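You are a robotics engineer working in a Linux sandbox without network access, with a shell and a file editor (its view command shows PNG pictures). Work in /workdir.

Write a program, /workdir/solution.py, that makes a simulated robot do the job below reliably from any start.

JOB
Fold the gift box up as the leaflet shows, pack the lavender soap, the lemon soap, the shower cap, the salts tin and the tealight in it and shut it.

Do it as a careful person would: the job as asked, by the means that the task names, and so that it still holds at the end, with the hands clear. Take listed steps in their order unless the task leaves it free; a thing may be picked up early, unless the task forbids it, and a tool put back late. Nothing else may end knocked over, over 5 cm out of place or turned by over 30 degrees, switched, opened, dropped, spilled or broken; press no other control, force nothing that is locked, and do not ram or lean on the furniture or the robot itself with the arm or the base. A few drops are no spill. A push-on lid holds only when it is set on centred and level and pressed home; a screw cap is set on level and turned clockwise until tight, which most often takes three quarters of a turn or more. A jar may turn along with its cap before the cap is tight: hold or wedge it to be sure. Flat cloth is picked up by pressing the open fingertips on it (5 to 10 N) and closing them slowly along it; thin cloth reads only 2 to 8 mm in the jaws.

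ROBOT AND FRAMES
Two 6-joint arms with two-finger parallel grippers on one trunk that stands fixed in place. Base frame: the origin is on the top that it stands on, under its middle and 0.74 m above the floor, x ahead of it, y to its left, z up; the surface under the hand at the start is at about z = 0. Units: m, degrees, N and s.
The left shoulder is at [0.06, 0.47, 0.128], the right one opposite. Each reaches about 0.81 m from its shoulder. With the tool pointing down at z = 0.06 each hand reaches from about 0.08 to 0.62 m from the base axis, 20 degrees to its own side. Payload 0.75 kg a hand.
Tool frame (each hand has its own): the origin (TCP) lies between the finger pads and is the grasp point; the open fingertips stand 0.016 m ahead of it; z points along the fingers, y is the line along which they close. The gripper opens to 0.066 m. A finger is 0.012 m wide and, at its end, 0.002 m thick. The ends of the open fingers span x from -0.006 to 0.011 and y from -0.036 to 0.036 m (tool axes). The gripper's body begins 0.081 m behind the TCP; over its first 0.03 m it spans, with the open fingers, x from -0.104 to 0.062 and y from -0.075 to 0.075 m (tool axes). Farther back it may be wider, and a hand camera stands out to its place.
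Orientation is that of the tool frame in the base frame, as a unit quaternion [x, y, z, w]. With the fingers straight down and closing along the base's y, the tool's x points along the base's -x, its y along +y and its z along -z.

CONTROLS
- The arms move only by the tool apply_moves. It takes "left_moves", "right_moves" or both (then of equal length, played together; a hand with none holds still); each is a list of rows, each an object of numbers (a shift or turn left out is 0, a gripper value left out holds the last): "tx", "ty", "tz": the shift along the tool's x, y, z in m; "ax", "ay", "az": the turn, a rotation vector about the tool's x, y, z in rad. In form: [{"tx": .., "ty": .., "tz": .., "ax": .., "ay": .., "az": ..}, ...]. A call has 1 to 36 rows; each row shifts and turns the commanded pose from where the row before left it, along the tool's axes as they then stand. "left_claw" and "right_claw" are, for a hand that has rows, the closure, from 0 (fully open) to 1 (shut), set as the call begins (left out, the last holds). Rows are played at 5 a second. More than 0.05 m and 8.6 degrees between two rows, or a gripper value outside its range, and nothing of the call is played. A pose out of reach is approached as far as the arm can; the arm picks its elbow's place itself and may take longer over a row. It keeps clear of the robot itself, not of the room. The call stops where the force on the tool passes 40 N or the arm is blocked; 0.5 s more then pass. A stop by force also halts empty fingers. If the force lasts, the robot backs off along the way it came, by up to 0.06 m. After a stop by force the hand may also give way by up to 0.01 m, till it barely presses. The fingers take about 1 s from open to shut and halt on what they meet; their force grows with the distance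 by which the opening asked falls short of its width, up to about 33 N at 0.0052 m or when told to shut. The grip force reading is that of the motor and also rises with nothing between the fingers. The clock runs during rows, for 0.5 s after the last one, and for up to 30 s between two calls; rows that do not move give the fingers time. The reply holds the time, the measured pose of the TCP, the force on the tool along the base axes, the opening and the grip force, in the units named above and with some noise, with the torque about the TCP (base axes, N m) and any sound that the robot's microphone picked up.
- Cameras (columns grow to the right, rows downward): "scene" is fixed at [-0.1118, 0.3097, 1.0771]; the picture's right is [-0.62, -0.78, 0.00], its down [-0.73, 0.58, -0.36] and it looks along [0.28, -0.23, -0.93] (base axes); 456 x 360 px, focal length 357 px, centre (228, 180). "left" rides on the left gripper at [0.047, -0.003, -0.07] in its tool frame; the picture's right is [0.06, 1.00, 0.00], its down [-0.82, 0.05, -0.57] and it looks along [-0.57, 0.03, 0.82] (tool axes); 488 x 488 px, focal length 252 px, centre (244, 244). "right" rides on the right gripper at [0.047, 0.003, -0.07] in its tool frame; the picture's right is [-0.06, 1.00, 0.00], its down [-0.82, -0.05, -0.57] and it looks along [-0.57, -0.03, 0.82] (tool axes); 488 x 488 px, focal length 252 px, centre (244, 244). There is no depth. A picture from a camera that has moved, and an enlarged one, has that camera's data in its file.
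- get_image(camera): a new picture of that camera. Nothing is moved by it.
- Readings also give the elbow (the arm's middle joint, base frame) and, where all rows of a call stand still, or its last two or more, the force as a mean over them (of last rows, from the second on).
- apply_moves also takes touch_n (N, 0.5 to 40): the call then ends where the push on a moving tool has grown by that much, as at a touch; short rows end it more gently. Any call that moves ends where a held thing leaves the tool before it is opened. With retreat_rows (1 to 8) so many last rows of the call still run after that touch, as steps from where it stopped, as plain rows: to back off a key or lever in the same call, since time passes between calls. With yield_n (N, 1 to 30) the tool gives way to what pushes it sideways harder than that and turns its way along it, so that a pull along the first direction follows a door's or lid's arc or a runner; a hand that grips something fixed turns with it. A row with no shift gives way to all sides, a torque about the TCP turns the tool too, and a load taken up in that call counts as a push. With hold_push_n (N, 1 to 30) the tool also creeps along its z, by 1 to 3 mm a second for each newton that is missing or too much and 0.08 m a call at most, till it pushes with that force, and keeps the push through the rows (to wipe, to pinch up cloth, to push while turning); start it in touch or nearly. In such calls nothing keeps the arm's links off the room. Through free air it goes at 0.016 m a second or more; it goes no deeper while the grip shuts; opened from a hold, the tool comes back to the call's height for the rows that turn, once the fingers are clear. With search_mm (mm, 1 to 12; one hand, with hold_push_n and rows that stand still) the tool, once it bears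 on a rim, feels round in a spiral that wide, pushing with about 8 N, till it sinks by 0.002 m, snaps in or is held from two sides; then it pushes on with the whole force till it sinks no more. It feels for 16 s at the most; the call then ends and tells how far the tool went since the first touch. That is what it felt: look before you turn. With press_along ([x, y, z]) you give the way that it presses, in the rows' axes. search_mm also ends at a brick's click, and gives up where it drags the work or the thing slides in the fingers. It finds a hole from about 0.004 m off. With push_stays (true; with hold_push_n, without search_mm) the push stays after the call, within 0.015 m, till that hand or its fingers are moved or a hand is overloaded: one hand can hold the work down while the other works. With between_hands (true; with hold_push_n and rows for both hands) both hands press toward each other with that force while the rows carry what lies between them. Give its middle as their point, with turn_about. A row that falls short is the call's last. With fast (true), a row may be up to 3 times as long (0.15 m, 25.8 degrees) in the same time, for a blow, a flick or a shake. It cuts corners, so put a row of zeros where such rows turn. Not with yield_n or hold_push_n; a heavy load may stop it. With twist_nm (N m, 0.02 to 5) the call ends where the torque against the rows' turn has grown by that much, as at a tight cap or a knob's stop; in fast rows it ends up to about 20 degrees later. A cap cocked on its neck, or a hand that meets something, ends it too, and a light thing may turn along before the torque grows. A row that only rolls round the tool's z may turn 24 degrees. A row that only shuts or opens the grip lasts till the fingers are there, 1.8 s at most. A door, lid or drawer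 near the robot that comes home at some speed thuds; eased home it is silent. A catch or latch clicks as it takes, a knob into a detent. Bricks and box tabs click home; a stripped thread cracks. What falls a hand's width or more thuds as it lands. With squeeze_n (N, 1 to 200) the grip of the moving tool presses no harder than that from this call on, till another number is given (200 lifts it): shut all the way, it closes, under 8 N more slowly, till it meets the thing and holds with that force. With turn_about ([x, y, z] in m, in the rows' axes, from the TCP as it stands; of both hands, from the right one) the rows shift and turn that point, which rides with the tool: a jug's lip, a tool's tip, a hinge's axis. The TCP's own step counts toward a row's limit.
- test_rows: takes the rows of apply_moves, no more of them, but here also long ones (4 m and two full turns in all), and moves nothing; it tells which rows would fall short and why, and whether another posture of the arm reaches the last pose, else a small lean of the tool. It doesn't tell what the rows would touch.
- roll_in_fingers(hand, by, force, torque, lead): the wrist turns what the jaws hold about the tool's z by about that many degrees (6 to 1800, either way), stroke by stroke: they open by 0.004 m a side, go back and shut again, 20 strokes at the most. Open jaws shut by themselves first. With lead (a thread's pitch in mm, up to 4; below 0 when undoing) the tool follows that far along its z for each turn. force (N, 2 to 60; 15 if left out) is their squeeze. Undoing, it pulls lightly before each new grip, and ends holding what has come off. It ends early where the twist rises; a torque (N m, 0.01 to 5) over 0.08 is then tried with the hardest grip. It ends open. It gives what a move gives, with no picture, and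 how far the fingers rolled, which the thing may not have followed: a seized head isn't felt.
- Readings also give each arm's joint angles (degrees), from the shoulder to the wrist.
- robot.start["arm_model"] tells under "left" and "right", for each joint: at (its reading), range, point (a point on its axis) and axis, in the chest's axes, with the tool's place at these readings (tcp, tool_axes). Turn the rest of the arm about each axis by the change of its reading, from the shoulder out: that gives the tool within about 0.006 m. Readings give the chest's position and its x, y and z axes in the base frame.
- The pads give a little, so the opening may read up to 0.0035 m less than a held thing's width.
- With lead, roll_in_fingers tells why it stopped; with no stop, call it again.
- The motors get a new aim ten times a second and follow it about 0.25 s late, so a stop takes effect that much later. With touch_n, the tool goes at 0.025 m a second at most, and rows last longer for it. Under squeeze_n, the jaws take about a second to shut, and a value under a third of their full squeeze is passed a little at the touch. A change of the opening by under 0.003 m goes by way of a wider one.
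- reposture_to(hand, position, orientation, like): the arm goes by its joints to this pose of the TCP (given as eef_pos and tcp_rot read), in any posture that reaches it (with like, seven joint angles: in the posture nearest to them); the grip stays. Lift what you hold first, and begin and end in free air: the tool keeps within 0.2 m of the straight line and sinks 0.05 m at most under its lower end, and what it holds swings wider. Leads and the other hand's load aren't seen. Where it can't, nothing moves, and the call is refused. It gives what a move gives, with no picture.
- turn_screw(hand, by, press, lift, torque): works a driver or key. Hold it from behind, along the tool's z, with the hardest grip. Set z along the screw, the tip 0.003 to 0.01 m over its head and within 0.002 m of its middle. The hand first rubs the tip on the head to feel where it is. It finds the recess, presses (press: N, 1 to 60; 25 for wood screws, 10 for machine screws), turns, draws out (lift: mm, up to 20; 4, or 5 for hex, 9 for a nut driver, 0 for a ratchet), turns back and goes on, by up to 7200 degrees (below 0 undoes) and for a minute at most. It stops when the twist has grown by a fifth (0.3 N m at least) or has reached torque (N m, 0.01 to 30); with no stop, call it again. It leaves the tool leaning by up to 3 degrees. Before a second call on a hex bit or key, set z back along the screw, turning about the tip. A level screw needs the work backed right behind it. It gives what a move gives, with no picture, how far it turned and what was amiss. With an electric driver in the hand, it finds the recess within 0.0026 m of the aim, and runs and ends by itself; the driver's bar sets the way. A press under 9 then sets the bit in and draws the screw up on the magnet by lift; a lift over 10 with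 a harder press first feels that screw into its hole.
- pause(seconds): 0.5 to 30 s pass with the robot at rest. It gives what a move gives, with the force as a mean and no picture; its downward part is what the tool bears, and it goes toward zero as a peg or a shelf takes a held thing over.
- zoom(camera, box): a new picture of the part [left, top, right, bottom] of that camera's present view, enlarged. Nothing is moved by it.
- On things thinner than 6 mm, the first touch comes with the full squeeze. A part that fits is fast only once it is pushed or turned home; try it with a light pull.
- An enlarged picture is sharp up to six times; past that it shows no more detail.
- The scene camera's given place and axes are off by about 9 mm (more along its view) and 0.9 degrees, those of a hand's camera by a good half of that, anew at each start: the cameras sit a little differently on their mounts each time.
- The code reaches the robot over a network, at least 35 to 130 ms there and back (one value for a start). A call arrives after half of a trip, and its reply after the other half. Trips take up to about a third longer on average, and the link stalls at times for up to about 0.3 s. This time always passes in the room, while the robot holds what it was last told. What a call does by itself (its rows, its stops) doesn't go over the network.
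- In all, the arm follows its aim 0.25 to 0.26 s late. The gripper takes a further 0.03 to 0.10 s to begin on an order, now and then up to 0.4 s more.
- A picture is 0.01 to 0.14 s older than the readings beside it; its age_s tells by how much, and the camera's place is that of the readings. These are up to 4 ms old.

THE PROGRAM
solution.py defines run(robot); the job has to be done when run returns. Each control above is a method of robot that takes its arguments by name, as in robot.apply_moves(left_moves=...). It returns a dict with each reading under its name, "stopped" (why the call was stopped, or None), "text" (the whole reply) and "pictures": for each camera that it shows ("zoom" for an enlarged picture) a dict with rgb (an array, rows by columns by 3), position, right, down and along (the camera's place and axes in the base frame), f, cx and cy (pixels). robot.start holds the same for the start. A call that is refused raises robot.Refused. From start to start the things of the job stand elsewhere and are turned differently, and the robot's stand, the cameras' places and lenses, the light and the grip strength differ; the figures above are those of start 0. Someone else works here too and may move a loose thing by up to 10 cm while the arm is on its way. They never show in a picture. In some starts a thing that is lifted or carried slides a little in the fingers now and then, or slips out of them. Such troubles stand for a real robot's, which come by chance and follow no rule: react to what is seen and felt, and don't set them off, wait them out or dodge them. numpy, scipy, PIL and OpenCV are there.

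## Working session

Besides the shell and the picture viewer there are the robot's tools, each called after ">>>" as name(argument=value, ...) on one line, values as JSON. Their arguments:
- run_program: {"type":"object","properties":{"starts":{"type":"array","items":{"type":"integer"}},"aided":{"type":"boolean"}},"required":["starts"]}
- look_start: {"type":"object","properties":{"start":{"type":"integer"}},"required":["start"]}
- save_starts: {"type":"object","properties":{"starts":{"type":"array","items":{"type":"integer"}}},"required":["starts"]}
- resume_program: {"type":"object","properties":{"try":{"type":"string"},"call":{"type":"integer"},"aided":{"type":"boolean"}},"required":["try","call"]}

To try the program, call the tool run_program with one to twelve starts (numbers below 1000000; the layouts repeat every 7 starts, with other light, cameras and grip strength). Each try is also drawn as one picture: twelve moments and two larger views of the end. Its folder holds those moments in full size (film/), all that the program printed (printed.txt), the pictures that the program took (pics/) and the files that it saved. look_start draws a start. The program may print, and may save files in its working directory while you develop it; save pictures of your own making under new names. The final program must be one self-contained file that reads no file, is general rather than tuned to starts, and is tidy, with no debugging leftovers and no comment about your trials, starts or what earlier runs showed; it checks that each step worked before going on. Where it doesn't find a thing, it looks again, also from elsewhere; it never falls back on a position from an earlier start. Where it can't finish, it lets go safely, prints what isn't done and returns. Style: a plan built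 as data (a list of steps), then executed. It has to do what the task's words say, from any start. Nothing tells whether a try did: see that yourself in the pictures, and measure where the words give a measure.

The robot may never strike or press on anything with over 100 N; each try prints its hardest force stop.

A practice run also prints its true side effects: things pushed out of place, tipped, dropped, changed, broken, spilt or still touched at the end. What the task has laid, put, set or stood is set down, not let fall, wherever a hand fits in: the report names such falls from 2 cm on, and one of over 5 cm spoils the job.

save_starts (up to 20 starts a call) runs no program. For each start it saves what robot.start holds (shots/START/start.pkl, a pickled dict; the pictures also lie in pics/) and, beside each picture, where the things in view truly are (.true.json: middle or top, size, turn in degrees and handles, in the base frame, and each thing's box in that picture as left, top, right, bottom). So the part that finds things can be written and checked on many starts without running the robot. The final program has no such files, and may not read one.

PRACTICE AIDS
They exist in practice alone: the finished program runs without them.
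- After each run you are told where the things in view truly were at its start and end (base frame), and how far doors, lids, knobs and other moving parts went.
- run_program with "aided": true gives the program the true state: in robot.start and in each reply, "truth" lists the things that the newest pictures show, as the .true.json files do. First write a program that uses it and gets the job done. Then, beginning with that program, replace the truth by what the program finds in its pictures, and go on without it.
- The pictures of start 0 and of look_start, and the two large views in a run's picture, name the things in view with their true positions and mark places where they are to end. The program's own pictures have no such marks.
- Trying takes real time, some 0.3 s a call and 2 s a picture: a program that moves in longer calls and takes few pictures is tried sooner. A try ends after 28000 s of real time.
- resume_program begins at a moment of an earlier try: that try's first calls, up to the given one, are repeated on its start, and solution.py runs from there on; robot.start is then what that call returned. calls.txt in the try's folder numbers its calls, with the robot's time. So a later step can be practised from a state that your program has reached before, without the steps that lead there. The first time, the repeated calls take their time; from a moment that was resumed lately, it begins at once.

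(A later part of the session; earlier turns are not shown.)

```bash
cd /workdir && cat src/cell.py src/find.py
```

```text
# ---------------------------------------------------------------- the robot with its eyes
# Places of the left hand, the heading of its camera, and its lean, from which the table is looked over.
OUTLOOKS = [((0.32, 0.29, 0.315), 180, -14), ((0.22, 0.24, 0.32), -90, 0),
            ((0.15, 0.22, 0.32), 0, 0), ((0.29, 0.13, 0.315), 90, -10)]
MAST = np.r_[with_radii(MAST_FOOT + np.arange(0.04, 0.9, 0.02)[:, None] * MAST_LEAN, 0.024), [(0, 0, 0.03, 0.055)]]
FEET = np.array([(*xy, 0, radius) for xy, radius in PLINTHS])


class Cell(Motion):
    """Keeps track of the box, its folds and the items."""

    def __init__(self, robot):
        super().__init__(robot)
        self.belief, self.free = Belief(robot.start), None
        self.items = {row[0]: Item(*row) for row in ITEMS}

    def shoot(self, camera):
        view = self.belief.view(camera, self.robot.get_image(camera=camera)["pictures"][camera])
        view.screens = np.concatenate([MAST] + [arm.balls for hand, arm in self.arms.items() if hand != camera])
        view.width = self.arms[camera].width if camera in SIGN else 0
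        return view

    def screened(self, view):
        """A view as it is now believed to have been taken, without what the robot hides in it."""
        self.belief.aim(view, self.belief.x)
        view.hide(view.screens)
        if view.camera in SIGN:
            view.hide_fingers(self.belief.tool(view, self.belief.x), view.width)
        return view

    def adopt(self, belief):
        box = flat(*belief.x[BOX])
        for item in self.placed():
            if self.holds(item):
                item.pose = box @ np.linalg.inv(self.box) @ item.pose
        self.belief, self.box, self.angles = belief, box, dict(zip(HINGES, belief.x[FOLDS]))
        for hand, arm in self.arms.items():
            arm.offset = belief.x[OFFSET[hand]] + belief.x[SWAY[hand]]

    def look_round(self, swing=0):
        """Views of the table from both hands and from above."""
        views = []
        for k, (place, heading, lean) in enumerate(OUTLOOKS):
            for hand, s in SIGN.items():
                way = turn(2, -s * (heading - swing)) @ X
                with contextlib.suppress(Trouble):
                    self.travel(hand, aim(vec(*place) * (1, -s, 1), leaning(way, lean), np.cross(Z, way), NONE), OPEN)
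                views.append(self.shoot(hand))
            if k % 2 == 0:
                views.append(self.shoot("scene"))
        with contextlib.suppress(Trouble):
            self.rest()
        return [self.shoot("scene")] + views

    def survey(self):
        """Find the blank, and by it the errors of cameras and joints; then the table, the items and all else."""
        unknown = np.min([np.linalg.norm(GRID - SHOULDER[hand][:2], axis=-1) for hand in SIGN], 0) > 0.22
        for arm in self.arms.values():
            unknown &= np.linalg.norm(GRID - arm.pose[:2, 3], axis=-1) > 0.08
        self.ground, views = Ground(unknown, np.where(unknown, 0.24, -1.0)), []
        for swing in (0, 20):
            views += self.look_round(swing)
            if self.find_blank(views):
                break
        else:
            raise Trouble("the blank is not to be found")
        views, middle = [self.screened(view) for view in views], self.box[:2, 3]
        table = map_table(views, middle)
        known = stamp(with_radii(apply(self.box, card_points(self.angles)), 0), 0.02) | stamp(FEET, 0)
        self.free = table & ~stamp(FEET, 0)
        for item in self.items.values():
            if item.hue is None:
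                self.free &= depth(map_things(views, table, known, middle) < 0.055) > 0.02
            if self.find(item, views, self.free):
                known |= stamp(item.balls, 0.025)
        self.ground = Ground(table, map_things(views, table, known, middle))

    def find_blank(self, views):
        for hand in SIGN:
            self.belief.sight_fingers([view for view in views if view.camera == hand], self.arms[hand].width)
        guesses = []
        for heading in (0, 90, 180, 270):
            belief = copy.deepcopy(self.belief)
            belief.x[BOX] = seek_box(views[:1], {}, vec(0.2, 0, heading), vec(0.35, 0.45, 45), self.chance)
            guesses.append(belief.after(views[:1], self.chance))
        outcome = max(guesses, key=lambda guess: guess.score).belief.after(views[1:], self.chance, True)
        if outcome.good:
            self.adopt(outcome.belief)
        return outcome.good

    def expect(self, **folds):
        """Tell what some folds have become: a likely angle and a spread for each."""
        for name, (angle, spread) in folds.items():
            self.belief.set(FOLD[name], angle, spread)
        self.adopt(self.belief)

    def lock(self, folds):
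        """Tell the angles of folds that hold one another fast."""
        self.expect(**{name: (angle, 0.7) for name, angle in folds.items()})
        self.belief.locked[[FOLD[name] for name in folds]] = True

    def doubt(self, *names):
        return max(self.belief.doubt[FOLD[name]] for name in names)

    def vantages(self, point, presses):
        """Hands and poses from which a point, given in the box frame, can be looked at."""
        part = Part([Option([pose(point) @ T @ pose(-0.15 * Z)]) for T, _ in presses], [OPEN], 0)
        free = point_gap(part.balls[:, 1], card_points(self.angles)) > 0.02
        return [(hand, self.box @ T) for hand in SIGN for T in part.keys[free & (part.costs(self, hand, self.box[None])[0] < 2), 1]]

    def visit(self, places):
        """Bring a hand to the first of some places that it gets to, with the other one out of the way; returns that hand."""
        for hand, place in places[:3]:
            with contextlib.suppress(Trouble):
                self.bring({OTHER[hand]: (fk(OTHER[hand], REST), None), hand: (place, OPEN)})
                return hand
        raise Trouble("there is no place to look from")

    def peek(self, name):
        """Look at a fold from the most telling of some handy places."""
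        places = self.vantages(apply(frames(self.angles)[name], COVER[name].mean(0)), PRESSES)
        views = {hand: self.belief.view(hand, self.robot.start["pictures"][hand]) for hand in SIGN}

        def promise(place):
            views[place[0]].q = ik(*place) - self.arms[place[0]].offset
            return -self.belief.promise(views[place[0]], FOLD[name])
        self.look(self.visit(sorted([places[k] for k in self.chance.permutation(len(places))[:14]], key=promise)))

    def measure(self, *names):
        """Look from one place after the other till these folds are known well."""
        for _ in range(3):
            if self.doubt(*names) > SURE:
                self.peek(max(names, key=self.doubt))

    def slid(self, box):
        """Tell that the box is being slid to this pose."""
        step = np.r_[(box - self.box)[:2, 3], yaw_of(np.linalg.inv(self.box) @ box)]
        self.belief.x[BOX] += 0.85 * step
        self.belief.blur(BOX, 0.2 * np.abs(step) + (0.004, 0.004, 2))
        self.adopt(self.belief)

    def look(self, camera, seek=False):
        """Bring what is believed of the box up to date; where the view does not bear it out, seek the box anew."""
        self.belief.blur(BOX, (0.002, 0.002, 0.7))
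        views = [self.screened(self.shoot(camera))]
        best = self.belief.after(views, self.chance, seek)
        if not best.good and camera in SIGN:
            views.insert(0, self.screened(self.shoot("scene")))
            best = self.belief.after(views, self.chance, seek)
        for spread, least in (((0.04, 0.04, 10), 0.7), ((0.12, 0.12, 25), 0.5)):
            if best.found < least * best.due:
                self.belief.blur(BOX, spread)
                self.belief.loosen([FOLD["back"], FOLD["lid"]], 15 * (self.angles["back"] + self.angles["lid"] > 8))
                anew = self.belief.after(views, self.chance, True)
                best = anew if anew.score > best.score + 25 else best
        self.adopt(best.belief)
        if best.found < 0.4 * best.due - 4:
            raise Moved("the box is not where it was")
        return self.screened(views[-1])

    def confirm(self, hand, box):
        """Before a hand goes down: make sure that the box still lies where the move was planned for."""
        card = card_points(self.angles)
        self.look(hand)
        if not close_to(box, self.box, 0.02, 6) or np.linalg.norm(card_points(self.angles) - card, axis=1).max() > 0.045:
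            raise Moved("the box has moved")

    def find(self, item, views, allowed):
        """Seek an item on the allowed cells; tell whether it was found."""
        others = self.item_balls(item)
        found, quality = seek_item(views, item, allowed & ~stamp(others, 0), self.chance)
        if quality > item.sure:
            item.pose = found
        return quality > item.sure

    def sees(self, item, view, spread, least=0.45):
        """Whether a view shows an item about where it is believed to be; if so its pose is put right."""
        found, quality = fit_item([view], item, item.pose, spread, self.chance)
        if quality > least:
            item.pose = found
        return quality > least

    def shows_contents(self, hand):
        """Whether a hand's camera sees the colours of items inside the box."""
        view = self.screened(self.shoot(hand))
        uv = view.project(apply(self.box, np.mgrid[-0.085:0.085:0.004, -0.07:0.085:0.004, 0.023:0.024].reshape(3, -1).T))
        return sum((sample(likeness(view, item) * view.clear, uv) > 0.6).sum() for item in self.items.values() if item.hue) > 30

    def search(self, item):
        """Look for an item that is not where it was: near by from where the hands are, then all over the table."""
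        if item.pose is not None:
            views = [self.screened(self.shoot(camera)) for camera in ("scene", *SIGN)]
            if self.find(item, views, self.free & stamp(item.balls, 0.1)):
                return
        for swing in (0, 20):
            if self.find(item, [self.screened(view) for view in self.look_round(swing)], self.free):
                return
        item.pose = None
        raise Trouble("the %s is not to be found" % item.name)

    def spot(self, hand, item):
        """Make sure of an item's place with the camera of a hand that is over it."""
        view = self.screened(self.shoot(hand))
        self.belief.blur(BOX, (0.002, 0.002, 0.7))
        self.adopt(self.belief.after([view], self.chance).belief)
        if not self.sees(item, self.screened(view), (0.018, 0.018, 20, 0)):
            self.search(item)
        return view

    def take_stock(self):
        """Make sure that each item is truly to be seen where it is believed to lie."""
        view = None
        for item in self.placed():
            if view is None or not self.sees(item, view, (0.012, 0.012, 15, 0), 0.75):
                places = self.vantages(apply(np.linalg.inv(self.box), item.pose[:3, 3]), PRESSES[:4])
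                places.sort(key=lambda place: np.abs(ik(*place) - self.arms[place[0]].q).max())
                view = self.spot(self.visit(places), item)

    def grasp_seen(self, hand, item, grasp):
        """How an item sits in the fingers now."""
        view = self.look(hand)
        item.pose = self.arms[hand].pose @ np.linalg.inv(grasp)
        self.sees(item, view, (0.012, 0, 0, 0.002))
        return np.linalg.inv(item.pose) @ self.arms[hand].pose

    def review(self):
        """Check from above that the box and the loose items lie where they are believed to."""
        self.belief.loosen(FOLDS, np.where(np.abs(self.belief.x[FOLDS]) > 4, 3, 1))
        try:
            view = self.look("scene")
        except Moved:
            self.rest()
            view = self.look("scene")
        for item in self.items.values():
            if item.pose is None:
                self.search(item)
            elif not self.holds(item) and in_sight(view, item, apply(self.box, card_points(self.angles))):
                if fit_item([view], item, item.pose, (0.015, 0.015, 20, 0), self.chance)[1] < 0.5 * item.sure:
                    self.search(item)
        self.measure("back", "lid")


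# ---------------------------------------------------------------- finding things
COMPASS = (turn(2, np.arange(360)) @ X)[:, :2]


def search(score, tries, spread, chance, rounds=6, keep=12):
    """Improve on some tries by scattering new ones ever closer round the best; returns the best ones and their scores."""
    scores = np.concatenate([score(chunk) for chunk in np.array_split(tries, len(tries) // 1000 + 1)])
    for k in range(rounds):
        best = np.argsort(-scores)[:keep]
        new = np.repeat(tries[best], 12, 0)
        new += chance.normal(size=new.shape) * spread * 0.6 ** k
        tries, scores = np.r_[tries[best], new], np.r_[scores[best], score(new)]
    return tries[scores.argmax()], scores.max()


def seek_box(views, angles, near, spread, chance):
    """The pose of the box (x, y, yaw), within a spread of a given one, that best covers the teal in these views."""
    tries = near + spread * chance.uniform(-1, 1, (int(np.prod(spread / vec(0.012, 0.012, 4))) + 200, 3))
    points = card_points(angles)
    points = points[chance.permutation(len(points))[:200]]
    fields = [cv2.GaussianBlur(view.clear * (2.5 * view.teal - 1.5), (0, 0), 1.5) for view in views]

    def score(tries):
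        placed = apply(flat(*tries.T), points)
        return sum(sample(field, view.project(placed)).mean(1) for view, field in zip(views, fields))
    return search(score, tries, vec(0.015, 0.015, 5), chance, 7, 25)[0]


def likeness(view, item):
    """How much each pixel looks like the item, whose colour pales where it is too bright; for the white one, how light it is."""
    hue, saturation, value = np.moveaxis(view.hsv, 2, 0)
    if item.hue is None:
        return 10 * np.log(view.rgb.min(2) + 20)
    colour = cv2.cvtColor(np.float32([[(item.hue, item.saturation, 1)]]), cv2.COLOR_HSV2RGB)
    gain = np.where(view.rgb.max(2) < view.top, 1, view.rgb.min(2) / colour.min())
    due = cv2.cvtColor(np.minimum(gain[..., None] * colour, view.top) / 255, cv2.COLOR_RGB2HSV)
    off = np.abs((hue - due[..., 0] + 180) % 360 - 180)
    return ramp(off, 22, 12) * ramp(saturation / np.maximum(due[..., 1], 0.08), 0.25, 0.65) * ramp(value, 0.15, 0.25)


def outline_match(view, field, item, poses):
    """For each pose of an item: how well its outline fits a view, summed over the outline, and how much of it is seen."""
    eye = apply(np.linalg.inv(poses), view.pose[:3, 3])
    facing = ((eye[:, None] - item.rim) * item.normals).sum(-1) > 0
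    rim = item.rim + (item.size[2] - item.skirt * facing)[..., None] * Z
    least = 1.2 * np.linalg.norm(eye[0]) / view.f
    gaps = np.maximum(vec(0.001, 0.003, 0.006), least)[:, None, None, None] * item.normals
    inner, outer = (view.project(apply(poses, rim + s * gaps)) for s in (-1, 1))
    seen = sample(view.clear, inner) * sample(view.clear, outer) * (1 - 0.9 * sample(view.glare, inner) * sample(view.glare, outer))
    fit = np.clip(sample(field, inner) - sample(field, outer), -1, 1)
    if item.hue is None:
        middle = sample(field, view.project(apply(poses, 0.4 * item.rim + item.size[2] * Z)))
        fit -= ramp(sample(view.hsv[..., 1], inner), 0.15, 0.3) + ramp(np.abs(sample(field, inner[1]) - middle), 0.3, 1.3)
    else:
        fit = 0.75 * fit + 0.25 * ramp(np.linalg.norm(sample(view.rgb, inner) - sample(view.rgb, outer), axis=-1), 10, 70)
    return (fit * seen).mean((0, 2)), seen.mean((0, 2))


def fit_item(views, item, near, spread, chance, count=300):
    """The pose near a given one (within spread: x, y, turn, z) at which an item fits the views best, and how well."""
    fields = [likeness(view, item) for view in views]

    def placed(tries):
        return near @ pose(tries[:, [0, 1, 3]], turn(2, tries[:, 2]))

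    def score(tries):
        fit, seen = np.sum([outline_match(view, field, item, placed(tries)) for view, field in zip(views, fields)], 0)
        return fit / np.maximum(seen, 0.6 * len(views) ** 0.5) - 0.01 * ((tries / (spread + 1e-9)) ** 2)[:, [0, 1, 3]].sum(1)
    spread = vec(*spread) * (1, 1, not item.round, 1)
    best, quality = search(score, spread * chance.uniform(-1, 1, (count, 4)), np.minimum(spread, (0.004, 0.004, 10, 0.004)), chance, 7, 6)
    return placed(best[None])[0], quality


def in_sight(view, item, card):
    """Whether neither the robot nor the card hides an item."""
    uv = view.project(apply(item.pose, 1.3 * item.rim + item.size[2] * Z))
    return sample(view.clear, uv).min() > 0.9 and cdist(uv, view.project(card)).min() > 6


def from_above(view, image, height=0.0):
    """A picture's values for the cells of the grid."""
    return sample(image, view.project(np.dstack([GRID, np.full(GRID.shape[:2], height)])))


def seek_item(views, item, allowed, chance):
    """The pose on the allowed cells at which an item fits the views best, and how well."""
    reach = item.size[1] / 2 - 0.006, np.linalg.norm(item.rim, axis=1).max() + 0.006
    rings = np.rint(vec(*reach)[:, None, None] * (turn(2, np.arange(0, 360, 30)) @ X)[:, :2] / CELL).astype(int)
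    fit, seen = 0, 0
    for view in views:
        maps = np.array([from_above(view, image, item.size[2]) for image in (likeness(view, item), view.clear, view.glare)])
        for steps in zip(*rings):
            inner, outer = (np.roll(maps, -step, (1, 2)) for step in steps)
            weight = inner[1] * outer[1] * (1 - 0.9 * inner[2] * outer[2])
            fit, seen = fit + np.clip(inner[0] - outer[0], -1, 1) * weight, seen + weight
    total = np.where(allowed, fit / (seen + 12), -1)
    total[total < ndimage.maximum_filter(total, 9)] = -1
    peaks = GRID.reshape(-1, 2)[np.argsort(-total.ravel())[:8 if item.hue is None else 2]]
    return max((fit_item(views, item, pose((*xy, 0)), (0.012, 0.012, 90, 0), chance, 120) for xy in peaks), key=lambda fit: fit[1])


def stamp(balls, margin):
    """The cells that lie under some balls."""
    mask = np.zeros(GRID.shape[:2], "u1")
    for x, y, _, radius in balls:
        cv2.circle(mask, np.int32((vec(x, y) - CORNER)[::-1] / CELL + 0.5).tolist(), round((radius + margin) / CELL), 1, -1)
    return mask > 0


def hull(mask):
    return cv2.fillConvexPoly(np.zeros(mask.shape, "u1"), cv2.convexHull(cv2.findNonZero(np.uint8(mask))), 1) > 0


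def share(views, masks):
    """For each cell, in what share of the views that see it a mask holds; one half where none does."""
    seen = [from_above(view, view.clear) > 0.9 for view in views]
    return (sum(a * b for a, b in zip(seen, masks)) + 0.05) / (sum(seen) + 0.1)


def morph(mask, how, size):
    return cv2.morphologyEx(np.uint8(mask), how, disc(size)) > 0


def map_table(views, middle):
    """The table: the plain stretch round a point on it, up to the straight edges beyond which the floor shows."""
    plain = share(views, [from_above(view, view.hsv[..., 1]) < 0.16 for view in views])
    floor = share(views, [from_above(view, ramp(view.hsv[..., 1], 0.2, 0.24) * (1 - view.teal)) for view in views])
    floor = morph(floor > 0.55, cv2.MORPH_OPEN, 13)
    labels, _ = ndimage.label(morph(plain > 0.7, cv2.MORPH_OPEN, 7))
    near = labels[np.linalg.norm(GRID - middle, axis=-1) < 0.3]
    table = ndimage.binary_fill_holes(hull(np.isin(labels, near[near > 0])) & ~floor)
    border = table & morph(floor & ~table, cv2.MORPH_DILATE, 5)
    for _ in range(4):
        ahead = np.rint((GRID[border] - middle) @ COMPASS.T / CELL).astype(int)
        votes = np.array([np.bincount(a[a > 0], minlength=300) for a in ahead.T])
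        way, steps = np.unravel_index(votes.argmax(), votes.shape)
        if votes.max() > 45:
            beyond = (GRID - middle) @ COMPASS[way] - steps * CELL
            table, border = table & (beyond < CELL), border & (beyond < -3 * CELL)
    return table


def map_things(views, table, known, middle):
    """How high things stand that are not known; a large one is taken to slope back, away from the middle."""
    masks, inner = [], ~known & (depth(table) > 0.02)
    for view in views:
        sharp = cv2.morphologyEx(np.log(view.rgb.min(2) + 20), cv2.MORPH_GRADIENT, disc(3)) > 0.13
        marks = from_above(view, np.maximum(sharp, view.teal) * cv2.erode(view.clear, disc(5))) > 0.4
        masks.append(morph(marks & inner, cv2.MORPH_CLOSE, 11))
    things, traces = (morph((share(views, masks) > least) & inner, cv2.MORPH_OPEN, 5) for least in (0.55, 0.3))
    labels, _ = ndimage.label(things)
    large = things & (np.bincount(labels.ravel())[labels] > 300)
    large = traces & morph(large, cv2.MORPH_DILATE, 61) & (depth(~things | large) > 0.04) | large
    groups, count = ndimage.label(morph(large, cv2.MORPH_DILATE, 31))
    height = np.where(morph(things, cv2.MORPH_DILATE, 3), 0.05, -1.0)
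    for k in range(1, count + 1):
        cells = morph(hull(large & (groups == k)), cv2.MORPH_DILATE, 3)
        ahead = (GRID[cells] - middle) @ COMPASS.T
        height[cells] = np.minimum(0.06 + 1.4 * (ahead[:, ahead.min(0).argmax()] - ahead.min(0).max()), 0.3)
    return height
```

```bash
cd /workdir && cat tmp/t21.py; cat tmp/t11.py; cat src/dev.py; cat tmp/pics.py; ls runs/090_start47 | head -20
```

```text
import pickle,sys,numpy as np,cv2
sys.path.insert(0,'/workdir')
from final import CORNER,CELL,vec
ims=[]
for run in sys.argv[1:]:
    (t,H),free=pickle.load(open('/workdir/runs/%s/ground.pkl'%run,'rb'))
    im=np.zeros(t.shape+(3,),'u1'); im[t]=90; im[free]=(60,120,60); im[H>=0]=np.c_[0*H[H>=0],0*H[H>=0],np.clip(120+H[H>=0]*600,0,255)]
    for x in np.arange(-0.2,0.81,0.1):
        i=int(round((x-CORNER[0])/CELL))
        if 0<=i<im.shape[0]: im[i,::4]=(255,255,0) if abs(x)<1e-6 or abs(x-0.5)<1e-6 else 200
    im=np.ascontiguousarray(im[::-1,::-1]); cv2.putText(im,run,(4,14),0,.45,(255,0,255),1); ims.append(im)
while len(ims)%4: ims.append(0*ims[0])
cv2.imwrite('/workdir/tmp/a.png',np.vstack([np.hstack(ims[k:k+4]) for k in range(0,len(ims),4)]))
import sys; sys.path.insert(0,'/workdir'); sys.path.insert(0,'/workdir/tmp')
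from solution import *
import solution as S, pickle
class R:
    Refused=Exception
    start=pickle.load(open('/workdir/shots/0/start.pkl','rb'))
def get(run,n): return load(R,run,n)
if __name__=='__main__':
  from PIL import Image
  ims=[]
  for run,n in (('083_start0',254),('083_start5',199),('083_start2',246)):
    c=get(run,n); card=thinned(card_points(c.angles))
    a=with_radii(apply(c.box[None],card),0.002); h=a[:,card[:,2]>0.008]
    print(run,[c.ground.card_cost(c.box[None],card,s)[0] for s in (0.003,0.01,0.03)],'things',c.ground.gap(a),'table',lookup(c.ground.table,a).min(-1)+0.07,'mast',mast_gap(h,0.02),[post_gap(h,SHOULDER[x],0.075,1) for x in SIGN])
    t,H=c.ground.maps; im=np.zeros(t.shape+(3,),'u1'); im[t]=90; im[H>=0]=np.c_[np.clip(120+H[H>=0]*600,0,255),0*H[H>=0],0*H[H>=0]]
    p=np.rint((a[0,:,:2]-CORNER)/CELL).astype(int); im[p[:,0],p[:,1]]=(0,255,200)
    p=np.rint((vec(0.32,-0.11)-CORNER)/CELL).astype(int); im[p[0],p[1]]=255
    ims.append(im[::-1,::-1][20:200])
  Image.fromarray(np.concatenate(ims,1)).resize((1800,360),0).save('/workdir/tmp/a.png')


import pickle, time, json, os, traceback
np.set_printoptions(precision=4,suppress=True,linewidth=160)
def say(*a):
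    with open('log.txt','a') as f: f.write(' '.join(map(str,a))+'\n')
print=lambda *a,_p=print:(_p(*a),say('!!!',*a))
def r1(v,k=1000,d=1): return ' '.join('%g'%x for x in np.round(np.atleast_1d(v)*k,d)+0)
class Counter:
    def __init__(s,robot,n=0): s.r=robot; s.n=n; s.start=robot.start; s.Refused=robot.Refused; s.truth={}; s.pics=0; s.fresh={}
    def __getattr__(s,k):
        def f(**kw):
            out=getattr(s.r,k)(**kw); s.n+=1
            if k=='get_image':
                s.fresh={x['name']:x for x in out.get('truth') or []}; s.truth.update(s.fresh)
                pickle.dump((kw['camera'],out['pictures'][kw['camera']],s.fresh),open('pic%d.pkl'%s.n,'wb'))
            return out
        return f
def hinge_truth(T):
    seen={}
    for k,x in T.items():
        if k.startswith('gift box ') and 'now' in x:
            k=k[9:].replace('lid ','').replace('wall top','top').replace(' wall','')
            seen[k[6:]+'+' if k.startswith('right') else k[5:]+'-' if k.startswith('left') else k]=x['now']
    return seen
Base=Cell
def load(robot,run,n):
    c=Cell(robot); d=pickle.load(open('/workdir/runs/%s/st%d.pkl'%(run,n),'rb')); c.__dict__.update(d); c.robot.n=n
    c.ground,c.free=pickle.load(open('/workdir/runs/%s/ground.pkl'%run,'rb')); c.ground=Ground(*c.ground); c.keep()
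    c.belief=Belief.__new__(Belief); c.belief.former=np.zeros(59); c.belief.locked=np.zeros(59,bool); c.belief.__dict__.update(d['belief'])
    for k in ('arms','items'):
        cls=Arm if k=='arms' else Item
        for name,v in d[k].items(): o=cls.__new__(cls); o.sag=0.0; o.__dict__.update(v); getattr(c,k)[name]=o
    return c
_G=Ground.__init__
def _g(s,table,height): _G(s,table,height); s.maps=(table,height)
Ground.__init__=_g
class Cell(Base):
    def __init__(s,robot): Base.__init__(s,Counter(robot)); s.t0=time.time()
    def keep(s): pickle.dump((s.ground.maps,s.free),open('ground.pkl','wb'))
    def save(s,tag=''):
        d=dict(arms={h:a.__dict__ for h,a in s.arms.items()},items={h:a.__dict__ for h,a in s.items.items()},belief=s.belief.__dict__,box=s.box,angles=s.angles,clicks=s.clicks)
        pickle.dump(d,open('st%d.pkl'%s.robot.n,'wb'))
    def survey(s):
        Base.survey(s); s.keep(); s.save(); say('SURVEY',s.robot.n,'cpu%.0f'%time.process_time(),s.boxerr(),*[s.itemerr(i) for i in s.items.values()])
    def boxerr(s):
        t=s.robot.fresh.get('gift box'); out='box %s %.0f'%(r1(s.box[:2,3],d=0),yaw_of(s.box))
        if t: out+=' e(%s %.1f)'%(r1(s.box[:2,3]-t['centre'][:2],d=0),(yaw_of(s.box)-t['yaw']+180)%360-180)+(' TILT %s'%t['tilt'] if t.get('tilt',0)>1.5 else '')
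        return out
    def itemerr(s,i):
        t=s.robot.truth.get(i.name)
        if i.pose is None or not t: return i.name[:3]+('?' if i.pose is None else '')
        return '%s(%s %.0f)'%(i.name[:3],r1(i.pose[:3,3]+i.size[2]/2*Z-t['centre'],d=0),0 if i.round else (yaw_of(i.pose)-t['yaw']+90)%180-90)
    def play(s,paths,push=None,*a,**k):
        q0={h:s.arms[h].q for h in paths}
        try: Base.play(s,paths,push,*a,**k)
        finally:
            for h in paths:
                A=s.arms[h]; T=A.pose; B=s.box[:3,:3].T
                say(' ',s.robot.n,h[0],'t%.0f'%s.reply['t'],'at',r1(apply(np.linalg.inv(s.box),apply(T,TIP*Z)),d=0),'err',r1(B@(T-paths[h][-1])[:3,3]),'F',r1(B@A.force,1,0),'w%.1f'%(A.width*1000),'s%.0f'%(A.sag*1000) if A.sag else '',s.reply['stopped'] or '','CLICK'*s.reply['text'].count('click'),'THUD'*s.reply['text'].count('thud'),s.reply['text'][s.reply['text'].find('out of reach')-40:][:200] if 'out of reach' in s.reply['text'] else '')
                if not A.push.any() and not s.reply['stopped']:
                    with open('track.txt','a') as f: f.write(json.dumps([h,s.robot.n,A.q.tolist(),A.goal.tolist(),ik(h,A.command).tolist(),A.bias.tolist(),q0[h].tolist(),ik(h,paths[h][max(-2,-len(paths[h]))]).tolist(),A.offset.tolist(),len(paths[h]),float(T[2,3])])+'\n')
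            s.save()
    def wait(s,t): Base.wait(s,t); s.save()
    def look(s,cam,seek=False):
        old=dict(s.angles); t=time.process_time(); n=s.robot.n; s.save(); v=Base.look(s,cam,seek); T=hinge_truth(s.robot.fresh)
        say(' *',s.robot.n,cam,'x%d'%(s.robot.n-n),'%.2f'%LAST[0],s.boxerr(),*['%s=%.0f~%.0f(%s)'%(k,a,s.doubt(k),T.get(k,'')) for k,a in s.angles.items() if abs(a-old.get(k,0))>3 or abs(a-T.get(k,a))>5],'%.0fs'%(time.process_time()-t))
        s.save(); return v
    def sees(s,item,view,*spread):
        ok=Base.sees(s,item,view,*spread); say(' * sees',ok,'%.2f'%LAST[1],s.itemerr(item)); return ok
    def search(s,item):
        say('SEARCH',item.name,s.itemerr(item)); Base.search(s,item); say('  found %.2f'%LAST[1],s.itemerr(item))
    def peek(s,name): say('PEEK',name); Base.peek(s,name)
    def slid(s,box): say('SLIDE to',r1(box[:2,3],d=0),round(yaw_of(box))); Base.slid(s,box)
LAST=[0,0]
def _wrap(owner,name,after):
    f=owner[name] if isinstance(owner,dict) else getattr(owner,name)
    def g(*a,**k):
        out=f(*a,**k); after(out,*a); return out
    owner.__setitem__(name,g) if isinstance(owner,dict) else setattr(owner,name,g)
_wrap(Belief,'after',lambda o,*a:LAST.__setitem__(0,o[2]/(o[3]+5)))
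_wrap(globals(),'fit_item',lambda o,*a:LAST.__setitem__(1,o[1]))
_wrap(globals(),'seek_item',lambda o,*a:LAST.__setitem__(1,o[1]))
_wrap(globals(),'stage',lambda o,c,j:say('PART',o[0].name,o[0].action.__name__,c.robot.n,'t%.0f'%c.reply['t'],'real%.0f'%(time.time()-c.t0),getattr(o[1],'hand',''),c.boxerr()))
_wrap(globals(),'choose_grasp',lambda o,c,i,*a:say('GRASP',i.name,o[0],'to',r1(o[3][:2,3],d=0)))
_pull=pull
def pull(c,i,*a): say('PULL',i.name,r1(i.pose[:2,3],d=0)); _pull(c,i,*a); say('  pulled',r1(i.pose[:2,3],d=0))
_wrap(Fold,'check',lambda o,f,c,u:say('RESULT',f.name,'%.1f~%.1f'%(c.angles[f.name],c.doubt(f.name)),hinge_truth(c.robot.truth).get(f.name),*['%s=%.0f(%s)'%(k,c.angles[k],hinge_truth(c.robot.truth).get(k)) for k in f.hinges if k!=f.name],'OK' if f.done(c) else 'NOT DONE'))
_perform=perform
def perform(c,step): say('STEP',step.title,c.robot.n); c.save(); _perform(c,step)
_run=run
def run(robot):
    try: _run(robot)
    except Exception as e: say(traceback.format_exc()); print('CRASH',repr(e))
def resume(robot,run,n,first,last=99):
    c=load(robot,run,n)
    try:
        for step in PLAN[first:last]: perform(c,step)
    except Exception as e: say(traceback.format_exc()); print('CRASH',repr(e))
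# montage of the program's pictures: run call call ... (or a-b)
import pickle,sys,os,cv2,numpy as np
D='/workdir/runs/'+sys.argv[1]; ims=[]; S=int(os.environ.get('S',300)); C=int(os.environ.get('C',4))
for a in sys.argv[2:]:
    lo,hi=(a.split('-')*2)[:2]
    for n in range(int(lo),int(hi)+1):
        if os.path.exists(f'{D}/pic{n}.pkl'):
            cam,pic,_=pickle.load(open(f'{D}/pic{n}.pkl','rb')); im=np.ascontiguousarray(pic['rgb'][...,::-1]); o=np.zeros((488,488,3),'u1'); o[:im.shape[0],:im.shape[1]]=im[:488,:488]
            o=cv2.resize(o,(S,S),interpolation=cv2.INTER_AREA); cv2.putText(o,f'{n} {cam}',(4,14),0,.5,(255,0,255),1); ims.append(o)
while len(ims)%C and len(ims)>C: ims.append(0*ims[0])
cv2.imwrite('/workdir/tmp/a.png',np.vstack([np.hstack(ims[k:k+C]) for k in range(0,len(ims),C)]))
calls.txt
film
film.png
ground.pkl
log.txt
pic10.pkl
pic100.pkl
pic102.pkl
pic104.pkl
pic105.pkl
pic107.pkl
pic109.pkl
pic112.pkl
pic113.pkl
pic115.pkl
pic117.pkl
pic118.pkl
pic12.pkl
pic120.pkl
pic122.pkl
```

```bash
cd /workdir && S=400 C=4 python3 tmp/pics.py 090_start47 1-23
```

```text
(no output)
```

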